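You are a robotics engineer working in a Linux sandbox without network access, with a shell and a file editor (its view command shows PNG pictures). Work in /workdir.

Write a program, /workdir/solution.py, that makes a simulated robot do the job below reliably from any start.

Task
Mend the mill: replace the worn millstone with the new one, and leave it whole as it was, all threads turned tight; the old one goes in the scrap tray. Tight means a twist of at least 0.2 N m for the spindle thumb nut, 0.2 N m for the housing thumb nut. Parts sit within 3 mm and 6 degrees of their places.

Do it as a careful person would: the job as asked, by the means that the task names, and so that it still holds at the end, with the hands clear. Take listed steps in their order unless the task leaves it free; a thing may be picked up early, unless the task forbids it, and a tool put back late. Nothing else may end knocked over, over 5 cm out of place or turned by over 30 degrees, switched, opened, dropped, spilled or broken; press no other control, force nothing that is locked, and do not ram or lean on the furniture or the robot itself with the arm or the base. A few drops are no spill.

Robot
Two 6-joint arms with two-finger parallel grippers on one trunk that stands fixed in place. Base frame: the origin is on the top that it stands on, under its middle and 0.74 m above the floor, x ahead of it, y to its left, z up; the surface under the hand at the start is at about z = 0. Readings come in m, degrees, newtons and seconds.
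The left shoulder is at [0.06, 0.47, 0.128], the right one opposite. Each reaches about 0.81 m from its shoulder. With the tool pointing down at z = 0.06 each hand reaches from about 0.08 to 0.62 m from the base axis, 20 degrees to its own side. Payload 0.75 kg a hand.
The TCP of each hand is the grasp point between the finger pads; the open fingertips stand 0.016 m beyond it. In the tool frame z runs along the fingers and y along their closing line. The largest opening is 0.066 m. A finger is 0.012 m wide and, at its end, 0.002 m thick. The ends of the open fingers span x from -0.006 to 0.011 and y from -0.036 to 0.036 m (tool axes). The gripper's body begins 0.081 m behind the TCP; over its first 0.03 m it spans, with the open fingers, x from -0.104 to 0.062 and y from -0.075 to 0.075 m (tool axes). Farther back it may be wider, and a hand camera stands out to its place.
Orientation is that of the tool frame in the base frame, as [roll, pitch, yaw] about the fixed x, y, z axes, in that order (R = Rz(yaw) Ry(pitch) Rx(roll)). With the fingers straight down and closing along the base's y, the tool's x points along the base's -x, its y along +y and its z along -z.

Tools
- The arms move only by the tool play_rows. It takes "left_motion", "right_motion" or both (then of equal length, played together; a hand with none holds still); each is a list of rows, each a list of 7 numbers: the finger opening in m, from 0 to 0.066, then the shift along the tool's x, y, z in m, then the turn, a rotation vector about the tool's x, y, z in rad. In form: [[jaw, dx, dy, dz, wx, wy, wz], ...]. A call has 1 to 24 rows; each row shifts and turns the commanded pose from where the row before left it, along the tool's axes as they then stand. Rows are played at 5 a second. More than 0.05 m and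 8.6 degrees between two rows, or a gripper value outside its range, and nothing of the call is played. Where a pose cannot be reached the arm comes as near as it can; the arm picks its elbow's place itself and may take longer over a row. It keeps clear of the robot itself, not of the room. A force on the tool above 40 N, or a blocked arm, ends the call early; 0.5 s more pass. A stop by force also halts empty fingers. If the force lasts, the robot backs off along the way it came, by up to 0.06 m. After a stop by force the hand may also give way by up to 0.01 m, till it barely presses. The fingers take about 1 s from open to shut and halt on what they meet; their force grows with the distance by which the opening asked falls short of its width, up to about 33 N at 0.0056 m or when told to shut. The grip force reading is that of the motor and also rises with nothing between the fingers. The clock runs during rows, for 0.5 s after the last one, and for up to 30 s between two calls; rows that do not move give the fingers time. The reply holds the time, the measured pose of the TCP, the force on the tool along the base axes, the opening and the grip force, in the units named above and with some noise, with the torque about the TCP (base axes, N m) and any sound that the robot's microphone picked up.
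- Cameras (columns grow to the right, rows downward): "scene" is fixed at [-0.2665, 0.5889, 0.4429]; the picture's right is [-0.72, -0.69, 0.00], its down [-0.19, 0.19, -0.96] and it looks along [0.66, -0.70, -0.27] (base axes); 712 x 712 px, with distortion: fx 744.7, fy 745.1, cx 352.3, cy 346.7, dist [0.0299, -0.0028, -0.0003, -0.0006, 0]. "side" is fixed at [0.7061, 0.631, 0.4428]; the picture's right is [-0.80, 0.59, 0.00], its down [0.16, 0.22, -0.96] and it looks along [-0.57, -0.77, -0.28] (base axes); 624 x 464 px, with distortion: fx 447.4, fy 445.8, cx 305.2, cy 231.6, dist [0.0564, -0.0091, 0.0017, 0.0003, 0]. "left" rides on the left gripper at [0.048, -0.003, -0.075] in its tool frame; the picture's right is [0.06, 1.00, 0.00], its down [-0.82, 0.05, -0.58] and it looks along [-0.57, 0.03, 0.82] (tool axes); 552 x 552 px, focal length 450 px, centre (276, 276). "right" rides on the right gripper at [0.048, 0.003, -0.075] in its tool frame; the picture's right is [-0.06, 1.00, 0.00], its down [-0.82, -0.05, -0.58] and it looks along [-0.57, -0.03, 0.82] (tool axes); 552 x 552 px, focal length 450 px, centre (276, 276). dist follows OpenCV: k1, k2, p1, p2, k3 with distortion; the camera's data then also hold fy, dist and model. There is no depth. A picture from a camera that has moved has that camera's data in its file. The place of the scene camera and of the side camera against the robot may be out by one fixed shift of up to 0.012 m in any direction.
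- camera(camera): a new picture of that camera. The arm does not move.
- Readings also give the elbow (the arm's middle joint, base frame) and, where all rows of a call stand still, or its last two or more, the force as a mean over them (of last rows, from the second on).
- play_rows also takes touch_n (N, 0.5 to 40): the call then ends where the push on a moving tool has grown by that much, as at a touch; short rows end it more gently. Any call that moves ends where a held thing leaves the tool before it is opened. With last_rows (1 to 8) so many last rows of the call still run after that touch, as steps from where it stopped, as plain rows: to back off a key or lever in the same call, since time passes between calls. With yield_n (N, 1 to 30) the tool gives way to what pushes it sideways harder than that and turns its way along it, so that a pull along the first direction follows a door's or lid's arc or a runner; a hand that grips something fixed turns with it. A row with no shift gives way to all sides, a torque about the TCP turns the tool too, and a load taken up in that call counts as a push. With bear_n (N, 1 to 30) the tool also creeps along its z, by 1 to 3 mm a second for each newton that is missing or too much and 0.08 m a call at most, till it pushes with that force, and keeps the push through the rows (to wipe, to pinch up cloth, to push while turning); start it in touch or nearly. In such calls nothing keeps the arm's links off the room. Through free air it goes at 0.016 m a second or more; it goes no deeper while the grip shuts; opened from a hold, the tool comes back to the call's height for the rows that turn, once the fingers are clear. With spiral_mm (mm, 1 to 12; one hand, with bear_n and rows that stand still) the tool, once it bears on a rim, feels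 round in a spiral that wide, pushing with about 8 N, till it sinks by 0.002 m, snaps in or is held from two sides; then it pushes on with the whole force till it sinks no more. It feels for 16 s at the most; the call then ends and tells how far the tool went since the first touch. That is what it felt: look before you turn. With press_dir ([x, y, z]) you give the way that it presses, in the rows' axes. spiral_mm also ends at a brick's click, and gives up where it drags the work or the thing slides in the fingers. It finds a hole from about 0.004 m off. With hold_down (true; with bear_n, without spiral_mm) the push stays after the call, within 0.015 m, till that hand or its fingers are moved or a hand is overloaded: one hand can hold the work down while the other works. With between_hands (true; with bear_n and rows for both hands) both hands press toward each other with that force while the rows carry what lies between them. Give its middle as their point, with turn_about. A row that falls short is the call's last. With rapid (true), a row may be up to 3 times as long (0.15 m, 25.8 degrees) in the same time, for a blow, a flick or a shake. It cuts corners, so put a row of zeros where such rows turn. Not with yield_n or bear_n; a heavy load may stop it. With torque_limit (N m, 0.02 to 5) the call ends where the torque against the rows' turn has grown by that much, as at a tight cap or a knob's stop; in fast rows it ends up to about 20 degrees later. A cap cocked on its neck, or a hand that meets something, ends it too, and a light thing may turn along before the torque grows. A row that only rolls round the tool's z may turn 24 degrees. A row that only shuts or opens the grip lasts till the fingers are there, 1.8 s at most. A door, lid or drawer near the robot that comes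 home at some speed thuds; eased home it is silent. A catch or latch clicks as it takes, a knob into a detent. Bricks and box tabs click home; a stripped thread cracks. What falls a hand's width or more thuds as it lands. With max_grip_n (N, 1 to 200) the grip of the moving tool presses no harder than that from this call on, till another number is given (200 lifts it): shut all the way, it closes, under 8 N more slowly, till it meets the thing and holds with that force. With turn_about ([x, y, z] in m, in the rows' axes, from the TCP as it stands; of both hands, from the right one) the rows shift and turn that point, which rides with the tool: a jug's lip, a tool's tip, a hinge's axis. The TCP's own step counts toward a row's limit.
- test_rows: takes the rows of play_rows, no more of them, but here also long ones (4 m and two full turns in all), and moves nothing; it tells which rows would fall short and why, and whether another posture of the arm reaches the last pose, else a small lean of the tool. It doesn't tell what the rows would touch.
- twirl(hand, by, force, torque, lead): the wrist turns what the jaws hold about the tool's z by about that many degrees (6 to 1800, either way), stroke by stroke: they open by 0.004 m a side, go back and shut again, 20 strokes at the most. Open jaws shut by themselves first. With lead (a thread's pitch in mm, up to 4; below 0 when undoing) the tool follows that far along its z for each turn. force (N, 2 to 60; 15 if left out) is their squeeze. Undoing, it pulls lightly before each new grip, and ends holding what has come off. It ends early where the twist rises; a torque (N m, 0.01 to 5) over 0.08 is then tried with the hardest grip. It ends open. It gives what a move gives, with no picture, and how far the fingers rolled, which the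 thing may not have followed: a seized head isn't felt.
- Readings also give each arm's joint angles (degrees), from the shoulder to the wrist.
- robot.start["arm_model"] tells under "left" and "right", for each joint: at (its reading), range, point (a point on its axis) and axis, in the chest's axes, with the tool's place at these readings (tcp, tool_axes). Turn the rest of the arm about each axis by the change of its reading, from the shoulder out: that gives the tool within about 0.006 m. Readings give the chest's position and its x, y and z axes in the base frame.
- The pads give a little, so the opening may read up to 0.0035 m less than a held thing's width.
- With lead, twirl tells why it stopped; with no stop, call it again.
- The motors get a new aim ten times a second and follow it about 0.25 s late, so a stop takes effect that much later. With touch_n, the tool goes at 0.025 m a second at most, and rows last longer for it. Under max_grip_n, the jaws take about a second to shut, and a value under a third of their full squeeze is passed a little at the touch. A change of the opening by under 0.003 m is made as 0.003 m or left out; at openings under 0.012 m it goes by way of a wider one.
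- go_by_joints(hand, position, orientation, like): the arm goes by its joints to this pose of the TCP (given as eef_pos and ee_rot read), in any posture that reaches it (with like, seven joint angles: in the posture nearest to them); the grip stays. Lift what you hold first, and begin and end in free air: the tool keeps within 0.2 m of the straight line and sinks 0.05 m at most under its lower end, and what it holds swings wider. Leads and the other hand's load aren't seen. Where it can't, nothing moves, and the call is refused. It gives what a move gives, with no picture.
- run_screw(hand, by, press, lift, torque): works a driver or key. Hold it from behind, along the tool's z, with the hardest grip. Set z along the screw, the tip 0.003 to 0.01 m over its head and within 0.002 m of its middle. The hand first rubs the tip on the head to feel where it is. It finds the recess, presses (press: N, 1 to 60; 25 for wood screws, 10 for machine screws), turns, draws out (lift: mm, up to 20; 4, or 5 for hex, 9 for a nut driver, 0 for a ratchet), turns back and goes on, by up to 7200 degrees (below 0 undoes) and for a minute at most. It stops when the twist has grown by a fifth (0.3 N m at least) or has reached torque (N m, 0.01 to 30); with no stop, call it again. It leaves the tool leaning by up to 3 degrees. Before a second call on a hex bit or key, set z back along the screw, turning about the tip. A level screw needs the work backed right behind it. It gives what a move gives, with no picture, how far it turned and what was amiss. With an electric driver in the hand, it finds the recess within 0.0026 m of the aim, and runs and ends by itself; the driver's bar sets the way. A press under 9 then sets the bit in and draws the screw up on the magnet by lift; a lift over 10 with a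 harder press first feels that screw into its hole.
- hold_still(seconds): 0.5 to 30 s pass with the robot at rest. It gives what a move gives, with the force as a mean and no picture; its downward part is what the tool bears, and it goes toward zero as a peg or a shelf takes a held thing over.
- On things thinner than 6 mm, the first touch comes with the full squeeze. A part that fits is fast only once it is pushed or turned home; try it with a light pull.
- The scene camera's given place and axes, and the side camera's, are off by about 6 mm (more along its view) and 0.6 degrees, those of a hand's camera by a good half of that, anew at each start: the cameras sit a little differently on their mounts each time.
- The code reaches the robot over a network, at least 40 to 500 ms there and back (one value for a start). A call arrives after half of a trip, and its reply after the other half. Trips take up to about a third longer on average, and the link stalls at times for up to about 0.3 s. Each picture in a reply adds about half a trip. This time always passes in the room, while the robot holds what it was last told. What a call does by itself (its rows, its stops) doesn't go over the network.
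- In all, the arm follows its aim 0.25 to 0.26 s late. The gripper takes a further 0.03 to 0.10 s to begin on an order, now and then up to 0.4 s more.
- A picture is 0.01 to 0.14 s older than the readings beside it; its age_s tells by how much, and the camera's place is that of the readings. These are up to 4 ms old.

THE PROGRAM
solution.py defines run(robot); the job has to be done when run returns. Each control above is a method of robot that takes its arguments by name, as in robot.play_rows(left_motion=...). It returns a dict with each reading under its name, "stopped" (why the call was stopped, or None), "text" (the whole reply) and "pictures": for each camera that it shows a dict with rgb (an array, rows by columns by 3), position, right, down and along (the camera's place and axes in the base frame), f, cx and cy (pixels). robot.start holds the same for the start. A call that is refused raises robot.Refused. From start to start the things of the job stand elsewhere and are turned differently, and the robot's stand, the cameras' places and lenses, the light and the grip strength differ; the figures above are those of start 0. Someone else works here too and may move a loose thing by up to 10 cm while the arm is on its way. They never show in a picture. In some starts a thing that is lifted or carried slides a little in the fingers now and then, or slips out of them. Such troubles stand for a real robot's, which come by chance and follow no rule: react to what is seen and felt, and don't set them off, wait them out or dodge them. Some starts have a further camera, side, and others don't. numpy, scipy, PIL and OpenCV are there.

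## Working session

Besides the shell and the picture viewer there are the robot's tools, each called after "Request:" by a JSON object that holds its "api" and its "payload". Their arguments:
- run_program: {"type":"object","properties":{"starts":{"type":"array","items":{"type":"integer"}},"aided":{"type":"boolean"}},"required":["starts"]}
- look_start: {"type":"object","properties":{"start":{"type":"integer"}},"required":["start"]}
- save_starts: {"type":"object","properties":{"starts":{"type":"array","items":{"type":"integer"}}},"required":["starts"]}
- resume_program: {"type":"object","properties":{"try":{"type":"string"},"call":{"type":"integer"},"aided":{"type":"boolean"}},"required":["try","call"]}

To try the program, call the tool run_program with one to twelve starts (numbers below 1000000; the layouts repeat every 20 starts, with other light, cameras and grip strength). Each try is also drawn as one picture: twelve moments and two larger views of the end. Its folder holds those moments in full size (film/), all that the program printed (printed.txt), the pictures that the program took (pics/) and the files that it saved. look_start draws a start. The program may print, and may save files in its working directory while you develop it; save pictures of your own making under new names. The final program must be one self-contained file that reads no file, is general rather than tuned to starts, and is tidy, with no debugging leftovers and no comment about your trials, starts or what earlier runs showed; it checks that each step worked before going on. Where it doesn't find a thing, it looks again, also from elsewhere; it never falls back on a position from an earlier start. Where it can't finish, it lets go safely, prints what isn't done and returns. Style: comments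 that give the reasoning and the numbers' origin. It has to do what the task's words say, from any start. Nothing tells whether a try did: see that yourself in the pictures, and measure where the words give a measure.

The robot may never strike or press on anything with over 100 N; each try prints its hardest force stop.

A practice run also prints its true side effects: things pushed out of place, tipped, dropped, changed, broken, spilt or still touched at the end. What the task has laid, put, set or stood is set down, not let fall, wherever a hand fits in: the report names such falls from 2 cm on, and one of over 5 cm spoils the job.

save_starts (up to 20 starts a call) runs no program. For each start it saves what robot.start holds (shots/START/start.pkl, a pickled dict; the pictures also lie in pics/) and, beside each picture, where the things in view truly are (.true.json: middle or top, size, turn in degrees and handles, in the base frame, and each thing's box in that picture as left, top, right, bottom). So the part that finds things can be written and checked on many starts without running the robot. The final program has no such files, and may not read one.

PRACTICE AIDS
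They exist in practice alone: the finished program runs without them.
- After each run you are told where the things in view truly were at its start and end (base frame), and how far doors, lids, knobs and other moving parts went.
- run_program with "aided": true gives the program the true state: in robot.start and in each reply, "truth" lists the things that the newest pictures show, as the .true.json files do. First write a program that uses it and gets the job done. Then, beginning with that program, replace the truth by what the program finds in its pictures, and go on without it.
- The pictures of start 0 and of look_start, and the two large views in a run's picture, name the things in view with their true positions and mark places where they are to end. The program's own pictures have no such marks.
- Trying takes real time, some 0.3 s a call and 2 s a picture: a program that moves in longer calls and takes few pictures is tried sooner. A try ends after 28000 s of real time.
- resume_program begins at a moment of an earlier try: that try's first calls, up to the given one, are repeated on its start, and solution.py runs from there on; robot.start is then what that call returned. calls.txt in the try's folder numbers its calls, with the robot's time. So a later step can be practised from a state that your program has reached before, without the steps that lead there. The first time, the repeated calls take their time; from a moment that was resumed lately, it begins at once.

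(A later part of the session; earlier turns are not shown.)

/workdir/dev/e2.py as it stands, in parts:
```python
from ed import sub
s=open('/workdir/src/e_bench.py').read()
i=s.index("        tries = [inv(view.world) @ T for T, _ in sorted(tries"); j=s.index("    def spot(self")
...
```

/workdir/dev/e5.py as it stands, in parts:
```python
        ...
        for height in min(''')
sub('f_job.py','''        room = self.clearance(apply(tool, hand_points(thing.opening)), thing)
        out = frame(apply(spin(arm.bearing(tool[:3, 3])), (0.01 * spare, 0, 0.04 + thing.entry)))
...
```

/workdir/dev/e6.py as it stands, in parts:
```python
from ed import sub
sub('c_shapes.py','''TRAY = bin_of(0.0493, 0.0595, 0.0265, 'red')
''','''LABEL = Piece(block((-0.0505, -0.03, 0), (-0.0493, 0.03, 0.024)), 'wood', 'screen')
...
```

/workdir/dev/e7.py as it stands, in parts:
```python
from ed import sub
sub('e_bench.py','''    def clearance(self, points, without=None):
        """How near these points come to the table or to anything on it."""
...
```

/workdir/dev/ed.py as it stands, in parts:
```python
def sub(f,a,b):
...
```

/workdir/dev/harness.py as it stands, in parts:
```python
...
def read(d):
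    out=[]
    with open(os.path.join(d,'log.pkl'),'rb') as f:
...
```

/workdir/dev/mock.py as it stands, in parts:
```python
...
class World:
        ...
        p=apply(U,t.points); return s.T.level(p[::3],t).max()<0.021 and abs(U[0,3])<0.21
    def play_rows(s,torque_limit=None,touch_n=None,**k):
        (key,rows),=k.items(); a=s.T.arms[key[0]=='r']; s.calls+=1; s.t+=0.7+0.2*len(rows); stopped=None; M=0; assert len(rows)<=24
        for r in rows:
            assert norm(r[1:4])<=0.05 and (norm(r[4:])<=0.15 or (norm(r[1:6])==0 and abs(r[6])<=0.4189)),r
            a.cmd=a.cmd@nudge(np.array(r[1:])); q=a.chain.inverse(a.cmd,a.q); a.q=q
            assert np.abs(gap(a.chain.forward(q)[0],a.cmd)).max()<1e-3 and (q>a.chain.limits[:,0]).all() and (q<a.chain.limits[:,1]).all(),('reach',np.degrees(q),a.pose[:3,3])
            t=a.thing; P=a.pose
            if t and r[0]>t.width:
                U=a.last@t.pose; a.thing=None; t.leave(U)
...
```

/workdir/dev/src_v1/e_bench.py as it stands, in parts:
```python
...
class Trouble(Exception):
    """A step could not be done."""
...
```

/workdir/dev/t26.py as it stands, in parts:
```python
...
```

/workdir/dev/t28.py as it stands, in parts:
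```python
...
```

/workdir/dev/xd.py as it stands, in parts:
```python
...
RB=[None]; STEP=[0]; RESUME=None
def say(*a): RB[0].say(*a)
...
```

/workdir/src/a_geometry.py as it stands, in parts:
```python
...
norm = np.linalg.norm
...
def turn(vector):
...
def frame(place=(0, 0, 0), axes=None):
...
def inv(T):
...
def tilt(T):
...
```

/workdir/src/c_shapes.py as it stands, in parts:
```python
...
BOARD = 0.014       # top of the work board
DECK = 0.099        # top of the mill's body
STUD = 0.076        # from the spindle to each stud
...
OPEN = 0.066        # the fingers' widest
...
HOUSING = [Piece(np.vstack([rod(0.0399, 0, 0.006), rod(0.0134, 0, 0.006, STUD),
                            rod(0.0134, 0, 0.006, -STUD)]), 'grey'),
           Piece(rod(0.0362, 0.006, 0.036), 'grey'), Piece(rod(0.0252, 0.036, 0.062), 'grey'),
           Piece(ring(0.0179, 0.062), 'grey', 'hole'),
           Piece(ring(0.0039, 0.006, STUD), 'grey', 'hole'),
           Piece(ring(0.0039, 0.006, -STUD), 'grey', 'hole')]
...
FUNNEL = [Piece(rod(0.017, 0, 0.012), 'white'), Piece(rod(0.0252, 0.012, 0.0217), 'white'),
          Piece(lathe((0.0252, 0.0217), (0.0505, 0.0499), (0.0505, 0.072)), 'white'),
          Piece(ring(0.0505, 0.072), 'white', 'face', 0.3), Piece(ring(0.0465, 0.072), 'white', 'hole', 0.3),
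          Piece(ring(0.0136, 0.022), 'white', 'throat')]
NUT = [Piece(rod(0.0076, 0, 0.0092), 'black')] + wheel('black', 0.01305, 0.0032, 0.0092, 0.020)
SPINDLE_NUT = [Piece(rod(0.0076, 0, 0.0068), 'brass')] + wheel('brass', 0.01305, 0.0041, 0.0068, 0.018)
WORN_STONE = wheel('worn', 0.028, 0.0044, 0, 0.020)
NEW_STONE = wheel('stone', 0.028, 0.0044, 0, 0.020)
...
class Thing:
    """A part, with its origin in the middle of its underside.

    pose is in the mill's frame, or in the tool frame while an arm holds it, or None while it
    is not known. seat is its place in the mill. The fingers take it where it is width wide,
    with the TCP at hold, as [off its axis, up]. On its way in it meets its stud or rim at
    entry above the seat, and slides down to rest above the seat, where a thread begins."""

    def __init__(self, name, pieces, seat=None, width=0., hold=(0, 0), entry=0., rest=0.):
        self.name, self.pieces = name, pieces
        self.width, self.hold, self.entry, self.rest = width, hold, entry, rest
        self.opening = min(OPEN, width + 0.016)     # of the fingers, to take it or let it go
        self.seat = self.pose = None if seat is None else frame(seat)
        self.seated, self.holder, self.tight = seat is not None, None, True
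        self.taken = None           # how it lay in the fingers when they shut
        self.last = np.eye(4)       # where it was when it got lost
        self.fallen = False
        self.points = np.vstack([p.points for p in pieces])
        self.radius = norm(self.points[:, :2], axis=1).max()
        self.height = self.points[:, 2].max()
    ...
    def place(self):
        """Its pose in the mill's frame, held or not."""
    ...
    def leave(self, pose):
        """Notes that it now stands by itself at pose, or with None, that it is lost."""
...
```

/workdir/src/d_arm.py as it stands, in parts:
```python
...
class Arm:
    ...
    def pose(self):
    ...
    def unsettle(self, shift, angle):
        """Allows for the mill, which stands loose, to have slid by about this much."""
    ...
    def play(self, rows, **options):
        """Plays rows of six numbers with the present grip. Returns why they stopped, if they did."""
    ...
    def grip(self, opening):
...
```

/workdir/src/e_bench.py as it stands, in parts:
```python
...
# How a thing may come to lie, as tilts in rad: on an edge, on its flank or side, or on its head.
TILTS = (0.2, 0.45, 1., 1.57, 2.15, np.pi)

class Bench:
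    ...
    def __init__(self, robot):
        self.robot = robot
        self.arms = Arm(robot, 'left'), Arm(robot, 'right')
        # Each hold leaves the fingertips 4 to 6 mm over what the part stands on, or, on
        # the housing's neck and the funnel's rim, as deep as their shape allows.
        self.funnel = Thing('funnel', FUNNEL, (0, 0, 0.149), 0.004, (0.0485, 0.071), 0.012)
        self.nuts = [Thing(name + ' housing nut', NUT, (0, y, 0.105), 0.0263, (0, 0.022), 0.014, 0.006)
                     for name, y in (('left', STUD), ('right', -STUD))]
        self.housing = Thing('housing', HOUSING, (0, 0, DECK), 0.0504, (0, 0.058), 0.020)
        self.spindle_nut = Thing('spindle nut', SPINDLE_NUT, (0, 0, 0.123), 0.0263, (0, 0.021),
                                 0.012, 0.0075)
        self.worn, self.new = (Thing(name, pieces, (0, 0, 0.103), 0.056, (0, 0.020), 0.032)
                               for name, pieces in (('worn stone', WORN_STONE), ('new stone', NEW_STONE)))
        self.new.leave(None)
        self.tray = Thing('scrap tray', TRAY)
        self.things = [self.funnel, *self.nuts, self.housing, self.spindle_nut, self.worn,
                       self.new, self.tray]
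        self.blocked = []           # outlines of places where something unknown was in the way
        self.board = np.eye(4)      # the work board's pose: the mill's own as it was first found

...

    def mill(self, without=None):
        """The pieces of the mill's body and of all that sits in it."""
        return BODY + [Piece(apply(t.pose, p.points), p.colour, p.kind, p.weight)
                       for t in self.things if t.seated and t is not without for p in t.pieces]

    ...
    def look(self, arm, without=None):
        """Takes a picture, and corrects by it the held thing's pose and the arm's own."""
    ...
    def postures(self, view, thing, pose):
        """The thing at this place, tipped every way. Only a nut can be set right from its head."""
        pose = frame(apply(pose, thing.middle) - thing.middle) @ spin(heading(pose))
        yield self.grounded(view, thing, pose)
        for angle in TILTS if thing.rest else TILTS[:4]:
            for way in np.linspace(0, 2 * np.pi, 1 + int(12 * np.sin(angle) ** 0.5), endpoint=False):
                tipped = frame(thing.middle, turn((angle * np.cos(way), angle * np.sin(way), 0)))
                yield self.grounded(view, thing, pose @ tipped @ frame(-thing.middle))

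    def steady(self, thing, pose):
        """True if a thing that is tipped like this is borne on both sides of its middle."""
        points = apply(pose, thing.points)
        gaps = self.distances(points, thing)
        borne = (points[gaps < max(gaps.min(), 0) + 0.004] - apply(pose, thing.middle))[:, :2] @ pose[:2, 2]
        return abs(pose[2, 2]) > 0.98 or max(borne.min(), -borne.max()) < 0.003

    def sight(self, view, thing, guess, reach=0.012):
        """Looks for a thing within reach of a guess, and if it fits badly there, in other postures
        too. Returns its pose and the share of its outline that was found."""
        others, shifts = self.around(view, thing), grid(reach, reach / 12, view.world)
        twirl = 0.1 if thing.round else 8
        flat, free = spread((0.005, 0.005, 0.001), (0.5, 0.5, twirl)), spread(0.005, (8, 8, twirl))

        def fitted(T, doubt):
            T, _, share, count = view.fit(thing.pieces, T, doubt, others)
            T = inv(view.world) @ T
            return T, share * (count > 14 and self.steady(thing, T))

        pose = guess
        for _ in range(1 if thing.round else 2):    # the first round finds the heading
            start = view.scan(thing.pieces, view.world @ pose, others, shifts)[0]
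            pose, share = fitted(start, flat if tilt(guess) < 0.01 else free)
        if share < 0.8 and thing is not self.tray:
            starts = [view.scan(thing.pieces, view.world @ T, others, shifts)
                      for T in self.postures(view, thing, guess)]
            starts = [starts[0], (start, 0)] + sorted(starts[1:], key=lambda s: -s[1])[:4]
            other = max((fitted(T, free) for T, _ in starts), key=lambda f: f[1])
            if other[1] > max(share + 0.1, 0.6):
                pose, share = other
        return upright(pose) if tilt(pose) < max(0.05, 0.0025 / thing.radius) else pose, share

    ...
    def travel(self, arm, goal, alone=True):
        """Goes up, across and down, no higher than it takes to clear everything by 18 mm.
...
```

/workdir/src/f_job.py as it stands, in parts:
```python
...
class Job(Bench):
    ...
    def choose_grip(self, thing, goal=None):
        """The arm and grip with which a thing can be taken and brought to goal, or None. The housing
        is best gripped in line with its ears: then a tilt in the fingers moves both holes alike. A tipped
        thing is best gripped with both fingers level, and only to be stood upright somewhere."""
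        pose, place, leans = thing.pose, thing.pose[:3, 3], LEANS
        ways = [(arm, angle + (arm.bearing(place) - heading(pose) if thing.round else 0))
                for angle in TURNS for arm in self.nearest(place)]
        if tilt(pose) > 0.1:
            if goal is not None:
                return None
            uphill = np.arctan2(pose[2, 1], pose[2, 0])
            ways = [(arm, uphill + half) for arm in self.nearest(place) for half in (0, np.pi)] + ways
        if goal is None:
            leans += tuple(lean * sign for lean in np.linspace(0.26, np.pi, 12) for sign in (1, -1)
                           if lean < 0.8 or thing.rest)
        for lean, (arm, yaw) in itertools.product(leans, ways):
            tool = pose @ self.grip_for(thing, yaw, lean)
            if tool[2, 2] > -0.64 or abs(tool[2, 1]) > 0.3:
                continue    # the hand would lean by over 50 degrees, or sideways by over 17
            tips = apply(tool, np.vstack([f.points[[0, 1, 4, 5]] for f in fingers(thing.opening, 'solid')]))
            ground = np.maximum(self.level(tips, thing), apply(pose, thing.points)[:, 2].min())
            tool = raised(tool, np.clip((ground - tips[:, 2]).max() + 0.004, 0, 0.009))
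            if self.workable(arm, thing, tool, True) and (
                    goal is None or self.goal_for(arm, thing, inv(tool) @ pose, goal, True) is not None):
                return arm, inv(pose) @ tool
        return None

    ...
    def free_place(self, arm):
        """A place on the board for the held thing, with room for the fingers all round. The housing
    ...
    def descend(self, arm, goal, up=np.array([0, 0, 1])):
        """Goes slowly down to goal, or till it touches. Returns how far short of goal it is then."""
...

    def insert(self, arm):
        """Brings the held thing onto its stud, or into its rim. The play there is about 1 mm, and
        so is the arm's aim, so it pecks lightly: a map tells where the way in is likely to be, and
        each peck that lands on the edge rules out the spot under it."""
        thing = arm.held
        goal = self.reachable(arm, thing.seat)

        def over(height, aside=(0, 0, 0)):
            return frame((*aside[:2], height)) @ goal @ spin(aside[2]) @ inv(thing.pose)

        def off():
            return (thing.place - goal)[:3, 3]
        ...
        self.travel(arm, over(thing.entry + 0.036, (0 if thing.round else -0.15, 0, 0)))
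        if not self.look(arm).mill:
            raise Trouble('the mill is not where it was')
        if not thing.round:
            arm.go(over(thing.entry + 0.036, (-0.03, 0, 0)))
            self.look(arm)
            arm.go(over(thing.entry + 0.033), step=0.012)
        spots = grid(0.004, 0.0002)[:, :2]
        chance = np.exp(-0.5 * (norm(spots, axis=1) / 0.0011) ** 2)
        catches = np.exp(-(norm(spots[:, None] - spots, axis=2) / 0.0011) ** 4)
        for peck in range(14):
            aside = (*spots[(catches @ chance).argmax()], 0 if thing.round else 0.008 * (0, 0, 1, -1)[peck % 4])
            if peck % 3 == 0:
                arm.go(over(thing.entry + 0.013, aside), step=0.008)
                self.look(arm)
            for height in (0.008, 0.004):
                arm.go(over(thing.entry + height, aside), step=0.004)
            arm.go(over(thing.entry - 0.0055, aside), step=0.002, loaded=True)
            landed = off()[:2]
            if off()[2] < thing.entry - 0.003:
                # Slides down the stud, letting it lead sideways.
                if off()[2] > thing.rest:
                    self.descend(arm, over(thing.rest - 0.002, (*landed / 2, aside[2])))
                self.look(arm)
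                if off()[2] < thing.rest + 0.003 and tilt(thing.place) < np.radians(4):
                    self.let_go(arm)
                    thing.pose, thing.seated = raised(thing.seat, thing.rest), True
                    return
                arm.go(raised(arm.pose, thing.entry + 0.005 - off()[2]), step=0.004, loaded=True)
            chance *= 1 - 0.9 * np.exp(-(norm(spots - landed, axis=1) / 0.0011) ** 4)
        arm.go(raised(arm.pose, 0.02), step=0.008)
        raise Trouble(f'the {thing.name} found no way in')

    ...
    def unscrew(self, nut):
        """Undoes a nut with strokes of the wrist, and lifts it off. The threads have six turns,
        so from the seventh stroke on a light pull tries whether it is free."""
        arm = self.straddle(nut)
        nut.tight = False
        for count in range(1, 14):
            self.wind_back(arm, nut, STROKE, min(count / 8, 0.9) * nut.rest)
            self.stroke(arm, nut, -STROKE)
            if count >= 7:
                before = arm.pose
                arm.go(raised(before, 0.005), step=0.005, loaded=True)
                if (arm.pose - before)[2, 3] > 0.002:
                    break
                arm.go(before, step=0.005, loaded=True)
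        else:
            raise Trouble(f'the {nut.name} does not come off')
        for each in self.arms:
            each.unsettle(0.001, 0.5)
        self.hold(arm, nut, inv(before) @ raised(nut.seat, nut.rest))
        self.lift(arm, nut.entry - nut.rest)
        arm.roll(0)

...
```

View /workdir/dev/m.png

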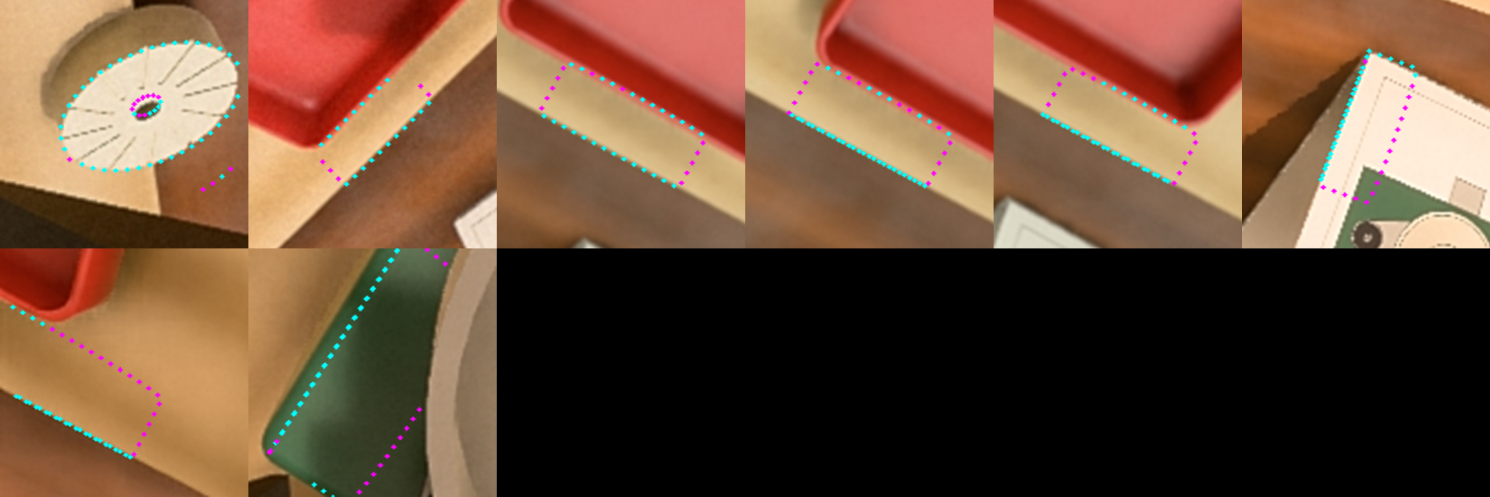

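```bash
cd /workdir/dev && export OMP_NUM_THREADS=1 && cat > e8.py <<'E'
from ed import sub
sub('c_shapes.py','''    entry above the seat, and slides down to rest above the seat, where a thread begins."""

    def __init__(self, name, pieces, seat=None, width=0., hold=(0, 0), entry=0., rest=0.):
        self.name, self.pieces = name, pieces
''','''    entry above the seat, and slides down to rest above the seat, where a thread begins.
    After a fall it is looked for at tilts of up to topple."""

    def __init__(self, name, pieces, seat=None, width=0., hold=(0, 0), entry=0., rest=0., topple=0.):
        self.name, self.pieces, self.topple = name, pieces, topple
''')
s=open('/workdir/src/e_bench.py').read()
i=s.index("        self.funnel = Thing("); j=s.index("        self.new.leave(None)")
s=s[:i]+'''        self.funnel = Thing('funnel', FUNNEL, (0, 0, 0.149), 0.004, (0.0485, 0.071), 0.012, topple=1.6)
        self.nuts = [Thing(name + ' housing nut', NUT, (0, y, 0.105), 0.0263, (0, 0.022), 0.014, 0.006, np.pi)
                     for name, y in (('left', STUD), ('right', -STUD))]
        self.housing = Thing('housing', HOUSING, (0, 0, DECK), 0.0504, (0, 0.058), 0.020, topple=1.6)
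        self.spindle_nut = Thing('spindle nut', SPINDLE_NUT, (0, 0, 0.123), 0.0263, (0, 0.021),
                                 0.012, 0.0075, np.pi)
        self.worn, self.new = (Thing(name, pieces, (0, 0, 0.103), 0.056, (0, 0.020), 0.032, topple=0.5)
                               for name, pieces in (('worn stone', WORN_STONE), ('new stone', NEW_STONE)))
'''+s[j:]
open('/workdir/src/e_bench.py','w').write(s)
sub('e_bench.py','''tipped every way. Only a nut can be set right from its head."""''','''tipped every way."""''')
sub('e_bench.py','''        for angle in TILTS if thing.rest else TILTS[:4]:''','''        for angle in TILTS[TILTS <= thing.topple]:''')
sub('e_bench.py','TILTS = (0.2, 0.45, 1., 1.57, 2.15, np.pi)','TILTS = np.array([0.2, 0.45, 1, 1.57, 2.15, np.pi])')
sub('e_bench.py','''        """True if a thing that is tipped like this is borne on both sides of its middle."""
''','''        """True if a thing could lie like this: tipped, it must be borne on both sides of its middle."""
        if tilt(pose) > thing.topple + 0.25:
            return False
''')
sub('e_bench.py','if share < 0.8 and thing is not self.tray:','if share < 0.8 and thing.topple:')
sub('f_job.py','if lean < 0.8 or thing.rest)','if lean <= max(thing.topple, 0.8))')
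E
python3 e8.py; time timeout 578 python3 t23.py 24 new 015 014
```

```text
new stone 110 visible 11 shares [0.81 0.94 0.97] missed [] views with false 0 [] time 4.5
real	2m56.865s
user	5m46.683s
sys	0m1.221s
```

```bash
cd /workdir/dev && export OMP_NUM_THREADS=1 && timeout 560 python3 t28.py 014_start108:housing:262-290 011_start41:new:182-200 | cut -c1-150
```

```text
014_start108 282 uv [389.  59.] d 0.31 true tilt 7 12.4s [1. 1. 1.] 8 0.91 | [1. 1. 1.] 8 0.91
014_start108 284 uv [346.  16.] d 0.30 true tilt 7 10.6s 
014_start108 286 uv [504. 129.] d 0.34 true tilt 7 10.3s 
014_start108 288 uv [271. 112.] d 0.15 true tilt 7 11.3s 
011_start41 190 uv [201. 103.] d 0.33 true tilt 26 3.1s [0. 0. 2.] 25 0.99
011_start41 195 uv [518. 166.] d 0.48 true tilt 26 3.2s 
011_start41 197 uv [510. 414.] d 0.58 true tilt 26 3.2s 
```

```bash
cd /workdir/dev && export OMP_NUM_THREADS=1 && (timeout 1500 python3 t23.py 999 nut,funnel,housing,worn 014_start100 014_start108 014_start66 014_start70 > t23.out 2>&1 &) ; sleep 5; cd /workdir/runs; grep -n "SPIRAL" -B4 -A3 015_start72/log.txt | sed -n 9,18p | cut -c1-210; grep " look " 015_start72/log.txt | sed -n 14,26p | cut -c1-110
```

```text
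--
90-[79 186s r373] go l [ -1.  79. 149.] err [ 1.5  0.3 -0.2 -0.2 -0.2  0.1] F [4.7, -5.1, 1.9] 0.0254  vs seat [ 1.1  2.7 21.8] 
91-[80 187s r375] go l [ -1.  79. 145.] err [ 1.4  0.5 -0.2 -0.1 -0.3  0.1] F [1.1, -0.5, 2.3] 0.0254  vs seat [ 1.1  2.9 17.8] 
92-[81 189s r379] go l [ -1.  79. 139.] err [ 0.1 -1.7  0.3 -0.3 -0.1  0.1] F [0.3, 0.3, 3.1] 0.0254 L vs seat [-0.4  0.6 12.3] 
93-[84 208s r446] look l True 0.95 207 [ 0.  -0.4  0.2 -0.   0.  -0.1] left housing nut 0.92 [ 0.   0.  -0.6 -0.2  0.  -0. ] at [  0.4  75.7 110.8] tilt [-0.8  0.7] [([0.315, 0.141, 0.121], -100.0, 0), ([0.315,
94:[84 208s r446] SPIRAL left housing nut left 2.5 5 8 from [-0.4  0.6 -1.7] to [ 0.5  0.1 -9.1] [ 0.4  0.1 -9.1] seen [ 0.4 -0.3 -8.2] slid [ 0.   0.  -0.6 -0.2  0.  -0. ] 18s [13.3, -12.3, 5.6] left joints al
95-[85 210s r453] go l [ -0.  76. 150.] err [-10.5   3.9  -5.7   2.    1.4  -0.5] F [0.3, 0.5, -3.9] 0.025 L vs seat [-10.6   4.3  18.3] 
96-[86 212s r455] go l [  2.  76. 153.] err [-12.3   2.6  -6.3   1.8   1.7  -0.8] F [-5.9, 6.8, -2.9] 0.025  vs seat [-10.6   2.5  20.7] 
97-[87 212s r457] look l True 0.83 213 [ 3.1 -1.  -0.1  0.1 -0.3 -1.2] left housing nut 0.92 [-0.  -0.1  0.1  0.  -0.4  0. ] at [ -7.4  77.5 125.5] tilt [ 1.1 -1.6] [([0.305, 0.143, 0.136], -100.0, 1), ([0.315,
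--
[46 103s r196] look l False 0.0 0 [ 0.3  0.3 -0.   0.1 -0.  -0. ] funnel 0.82 [-0.2 -4.4  4.3  4.1  0.3  0.7] 
[51 112s r210] look l False 0.0 0 [ 0.  0.  0.  0. -0. -0.]
[53 116s r217] look l True 0.87 297 [-2.3  0.1 -0.9  0.3 -0.7 -0.3]
[55 118s r220] look l True 0.9 325 [-0.1 -0.2 -0.   0.  -0.1 -0.1]
[78 184s r370] look l True 0.91 209 [-0.2  0.3  0.2  0.  -0.   0. ] left housing nut 0.96 [-0.3  0.   0.3  0.2
[84 208s r446] look l True 0.95 207 [ 0.  -0.4  0.2 -0.   0.  -0.1] left housing nut 0.92 [ 0.   0.  -0.6 -0.2
[87 212s r457] look l True 0.83 213 [ 3.1 -1.  -0.1  0.1 -0.3 -1.2] left housing nut 0.92 [-0.  -0.1  0.1  0. 
[93 221s r480] look l True 0.92 203 [-0.  -0.2 -0.1 -0.   0.1  0. ] left housing nut 0.93 [ 0.1  0.1  0.1 -0.2
[96 225s r488] look l True 0.93 208 [ 0.1  0.2 -0.1  0.   0.  -0. ] left housing nut 0.94 [ 0.  -0.   0.1  0. 
[102 246s r553] look l True 0.94 205 [ 0.1 -0.1  0.1  0.  -0.  -0. ] left housing nut 0.97 [-0.1  0.  -0.2  0.
[105 253s r568] look l False 0.0 0 [-0.1  0.1  0.1 -0.1  0.   0. ] left housing nut 0.95 [-0.3 -0.1  0.2  0.2 
[111 263s r587] look l False 0.0 0 [-0.  0.  0. -0.  0.  0.]
```

```bash
cd /workdir/dev && python3 t26.py 011 012 014 | grep "put_on" | grep -v start | cut -c1-220; python3 t26.py 014 | grep -A8 "start" | grep -v "^--" | head -48 | sed 's/e1.*e3/e3/' | cut -c1-100
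```

```text
 7 put_on ['new stone'] [(1, 18), (2, 4), (3, 3), (4, 2), (7, 1), (8, 1), (14, 1), (20, 1)]
 8 put_on ['spindle nut'] [(1, 22), (2, 3), (3, 2), (5, 2), (7, 1)]
 9 put_on ['housing'] [(1, 22), (2, 4), (3, 2), (4, 1)]
 10 put_on ['right housing nut [(1, 20), (2, 7), (4, 1), (5, 1)]
 11 put_on ['left housing nut' [(1, 15), (2, 4), (3, 2), (4, 5), (5, 1), (6, 1), (10, 1)]
 12 put_on ['funnel'] [(1, 18), (2, 2), (3, 1), (4, 1), (5, 1), (6, 1), (7, 2), (8, 1), (10, 1)]
014_start101  10 put_on ['right housing nut 5
      [295 e3 [1.1, 0.7, 4.1] vs seat [ 1.2  0.7 12.6] 
      [298 e3 [0.2, 0.4, 2.7] vs seat [-0.2  0.3 11.2] 
      [301 e3 [-0.1, 1.2, 3.7] vs seat [-0.   0.4 12.2] 
      [306 e3 [0.5, 1.2, 4.] vs seat [ 0.8  0.2 12.5] 
      [309 e3 [0.4, 1.3, 2.3] vs seat [ 0.2  0.2 10.8] 
014_start101  12 put_on ['funnel'] 7
      [479 e3 [-0.3, 0.1, 5.3] vs seat [ 0.  -0.9 11.8] 
      [482 e3 [0.2, -0.7, 5.7] vs seat [ 0.6 -0.9 12.4] 
      [485 e3 [-0.1, -0.1, 5.2] vs seat [ 0.4 -0.2 12. ] 
      [490 e3 [-0.1, -0.1, 4.] vs seat [-0.5  0.1 10.5] 
      [493 e3 [-0.4, -0.9, 5.4] vs seat [ 0.4 -0.4 12.1] 
      [496 e3 [-0.2, -1.4, 6.2] vs seat [ 0.3 -1.2 12.6] 
      [501 e3 [-0.9, -1., -0.5] vs seat [-1.   0.2  5.8] 
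014_start106  11 put_on ['left housing nut' 4
      [438 e3 [0.1, -0.5, 5.4] vs seat [ 0.2 -0.6 13.9] 
      [441 e3 [0.3, -1.2, 5.4] vs seat [ 0.2 -0.5 13.9] 
      [444 e3 [0.4, -1., 5.5] vs seat [ 0.3 -0.2 14. ] 
      [449 e3 [0.4, -0.4, -0.6] vs seat [-0.3  0.6  7.9] 
014_start108  7 put_on ['new stone'] 4
      [184 e3 [-0., 0., 4.] vs seat [-0.  -0.  30.5] 
      [187 e3 [0.7, -0.6, 4.5] vs seat [ 0.9  0.3 31. ] 
      [190 e3 [0., -0.9, 4.4] vs seat [-1.  -0.7 30.9] 
      [195 e3 [0.9, 0.2, -2.7] vs seat [ 0.3  1.4 23.8] 
014_start110  7 put_on ['new stone'] 14
      [186 e3 [0.4, 0.1, 4.4] vs seat [ 0.4  0.1 30.9] 
      [189 e3 [-1.4, -1.6, 5.9] vs seat [-2.  -2.1 32.4] 
      [192 e3 [-0.1, -2.1, 6.1] vs seat [-0.9 -2.5 32.6] 
      [197 e3 [0.6, 0.4, 4.4] vs seat [-0.1  0.2 30.9] 
      [200 e3 [-0.1, -1.3, 6.] vs seat [-1.2 -1.7 32.5] 
      [203 e3 [1., 0.2, 4.5] vs seat [-0.1  0.3 31. ] 
      [208 e3 [1.2, -0.5, 6.] vs seat [ 2.1 -2.  32.5] 
      [211 e3 [-0.1, -1.3, 5.9] vs seat [ 0.6 -2.7 32.4] 
/014_start66  11 put_on ['left housing nut' 4
      [401 e3 [0.8, -0.2, 3.4] vs seat [ 0.8 -0.2 11.9] 
      [404 e3 [0.4, -0.7, 2.9] vs seat [-0.2 -0.7 11.5] 
      [407 e3 [0.7, -1.4, 3.1] vs seat [ 0.3 -0.7 11.6] 
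      [412 e3 [0.1, -0.3, -1.1] vs seat [-0.3  0.7  7.4] 
/014_start67  7 put_on ['new stone'] 8
      [192 e3 [-0.2, -0.1, 4.6] vs seat [-0.1 -0.1 31.1] 
      [195 e3 [-0.1, -0.5, 4.5] vs seat [ 0.6  0.2 31. ] 
      [198 e3 [0.7, -0.7, 4.8] vs seat [-0.5 -0.5 31.3] 
      [203 e3 [0.7, -0.7, 4.2] vs seat [ 0.   0.4 30.7] 
      [206 e3 [0.7, -1.2, 5.7] vs seat [ 1.9 -2.6 32.2] 
      [209 e3 [0.3, -2., 5.5] vs seat [ 1.4 -3.3 32. ] 
      [214 e3 [0.4, -1.2, 5.7] vs seat [ 1.5 -2.6 32.2] 
      [217 e3 [1.2, 0.2, -1.9] vs seat [ 0.1  1.2 24.6] 
/014_start68  7 put_on ['new stone'] 3
```

```bash
cd /workdir/dev && export OMP_NUM_THREADS=1 && cat > e9.py <<'E'
from ed import sub
sub('f_job.py','''    def insert(self, arm):
''','''    def feel(self, arm):
        """Feels round in a spiral for the way in, from where the held thing bears on an edge."""
        down = -arm.pose[2, :3]
        if not arm.play([np.zeros(6)] * 2, bear_n=3, spiral_mm=12, press_dir=down.tolist()):
            # A spiral that runs out leaves the arm pulling sideways; a stop on touch ends that.
            arm.play([np.r_[0.002 * down, 0, 0, 0]] * 4, touch_n=0.5)
        self.jolt()

    def insert(self, arm):
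''')
sub('f_job.py','''        each peck that lands on the edge rules out the spot under it."""''','''        each peck that lands on the edge rules out the spot under it. After four misses it also feels
        round, though not with the funnel, which is held by its rim and tilts under that push."""''')
sub('f_job.py','''        chance = np.exp(-0.5 * (norm(spots, axis=1) / 0.0011) ** 2)
''','''        chance = (1 + (norm(spots, axis=1) / 0.0026) ** 2) ** -3
''')
sub('f_job.py','for peck in range(14):','for peck in range(18):')
sub('f_job.py','if peck % 3 == 0:','if peck % 2 == 0:')
sub('f_job.py','''            landed = off()[:2]
            if off()[2] < thing.entry - 0.003:
                # Slides down the stud, letting it lead sideways.
                if off()[2] > thing.rest:
                    self.descend(arm, over(thing.rest - 0.002, (*landed / 2, aside[2])))
                self.look(arm)
                if off()[2] < thing.rest + 0.003 and tilt(thing.place) < np.radians(4):
''','''            landed = off()[:2]
            if off()[2] > thing.entry - 0.003 and peck > 2 and peck % 2 and thing is not self.funnel:
                self.feel(arm)
            if off()[2] < thing.entry - 0.003:
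                # Slides down the stud, letting it lead sideways.
                if off()[2] > thing.rest:
                    self.descend(arm, over(thing.rest - 0.002, (*off()[:2] / 2, aside[2])))
                self.look(arm)
                if off()[2] < thing.rest + 0.003 and norm(off()[:2]) < 0.006 and tilt(thing.place) < np.radians(4):
''')
s=open('/workdir/src/f_job.py').read()
assert s.count('''        for each in self.arms:
            each.unsettle(0.001, 0.5)
''')==2
open('/workdir/src/f_job.py','w').write(s.replace('''        for each in self.arms:
            each.unsettle(0.001, 0.5)
''','''        self.jolt()
'''))
sub('e_bench.py','''    def mill(self, without=None):''','''    def jolt(self):
        """Notes that the mill has been pushed or twisted, and may have slid a little."""
        for arm in self.arms:
            arm.unsettle(0.001, 0.5)

    def mill(self, without=None):''')
E
python3 e9.py; cat > x6.py <<'E'
# practice faults: hidden aim biases at insertion, and parts let fall on purpose
RNG=np.random.default_rng()
NAMES=['funnel','left housing nut','right housing nut','housing','spindle nut','new stone']
VICTIMS=set(RNG.choice(NAMES,2,replace=False,p=[0.1,0.22,0.22,0.1,0.26,0.1]))
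_reachable=Job.reachable; BIAS={}
def reachable(B,arm,pose):
    g=_reachable(B,arm,pose); t=arm.held
    if pose is not t.seat: return g
    if t.name not in BIAS:
        w=RNG.uniform(0,6.283); BIAS[t.name]=(0.002 if t is B.funnel else 0.0032)*np.array([np.cos(w),np.sin(w),0])
    say('BIAS',t.name,np.round(BIAS[t.name]*1e3,1)); return frame(BIAS[t.name])@g
Job.reachable=reachable
def drop(B,arm,xy):
    t=arm.held; VICTIMS.discard(t.name); G=t.place.copy(); G[:3,3]=(*xy,BOARD+RNG.uniform(0.05,0.09))
    tool=G@inv(t.pose); tool=tool@frame(axes=turn((0,RNG.uniform(0.2,0.7) if t.rest else RNG.uniform(-0.1,0.25),0)))
    B.travel(arm,tool); say('DROP',t.name,np.round(t.place[:3,3]*1e3),round(np.degrees(tilt(t.place))))
    t.leave(None); t.fallen=True; arm.grip(OPEN); arm.play([np.zeros(6)]*8); raise Trouble(f'the {t.name} was dropped for practice')
_park=Job.park
def park(B,arm):
    if arm.held.name in VICTIMS:
        g=B.free_place(arm)[:2,3]; drop(B,arm,g*(0.6,0.88) if arm.held.rest else g)
    _park(B,arm)
Job.park=park
_insert=Job.insert
def insert(B,arm):
    if arm.held.name in VICTIMS: drop(B,arm,arm.held.place[:2,3])
    _insert(B,arm)
Job.insert=insert
_feel=Job.feel
def feel(B,arm):
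    t=arm.held; o=lambda: np.round((t.place-t.seat)[:3,3]*1e3-(0,0,t.entry*1e3),1); a=o(); t0=RB[0].time; n=RB[0].n
    _feel(B,arm); say('FEEL',t.name,a,o(),f'{RB[0].time-t0:.0f}s calls {RB[0].n-n}',arm.reply[arm.hand+'_contact_force'],(arm.reply['stopped'] or '')[:90])
Job.feel=feel
E
sed -i 's/def play_rows(s,torque_limit=None,touch_n=None,\*\*k):/def play_rows(s,torque_limit=None,touch_n=None,bear_n=None,spiral_mm=None,press_dir=None,**k):/' mock.py; timeout 400 python3 mock.py 0 2 | cut -c1-200; cat t23.out | cut -c1-420
```

```text
0 ok 405 
2 ok 402 
```

```bash
cd /workdir; cat dev/t23.out; ps aux | grep python | head; ls runs | tail -5; wc -l src/*.py
```

```text
agent     7820  0.0  0.0   7696  3248 ?        S    14:21   0:00 timeout 1500 python3 t23.py 999 nut,funnel,housing,worn 014_start100 014_start108 014_start66 014_start70
agent     7906  0.0  0.0   4320  2672 ?        S    14:23   0:00 grep python
014_start69
014_start70
014_start71
015_start72
015_start73
  120 src/a_geometry.py
  203 src/b_vision.py
  141 src/c_shapes.py
  243 src/d_arm.py
  369 src/e_bench.py
  460 src/f_job.py
 1536 total
```

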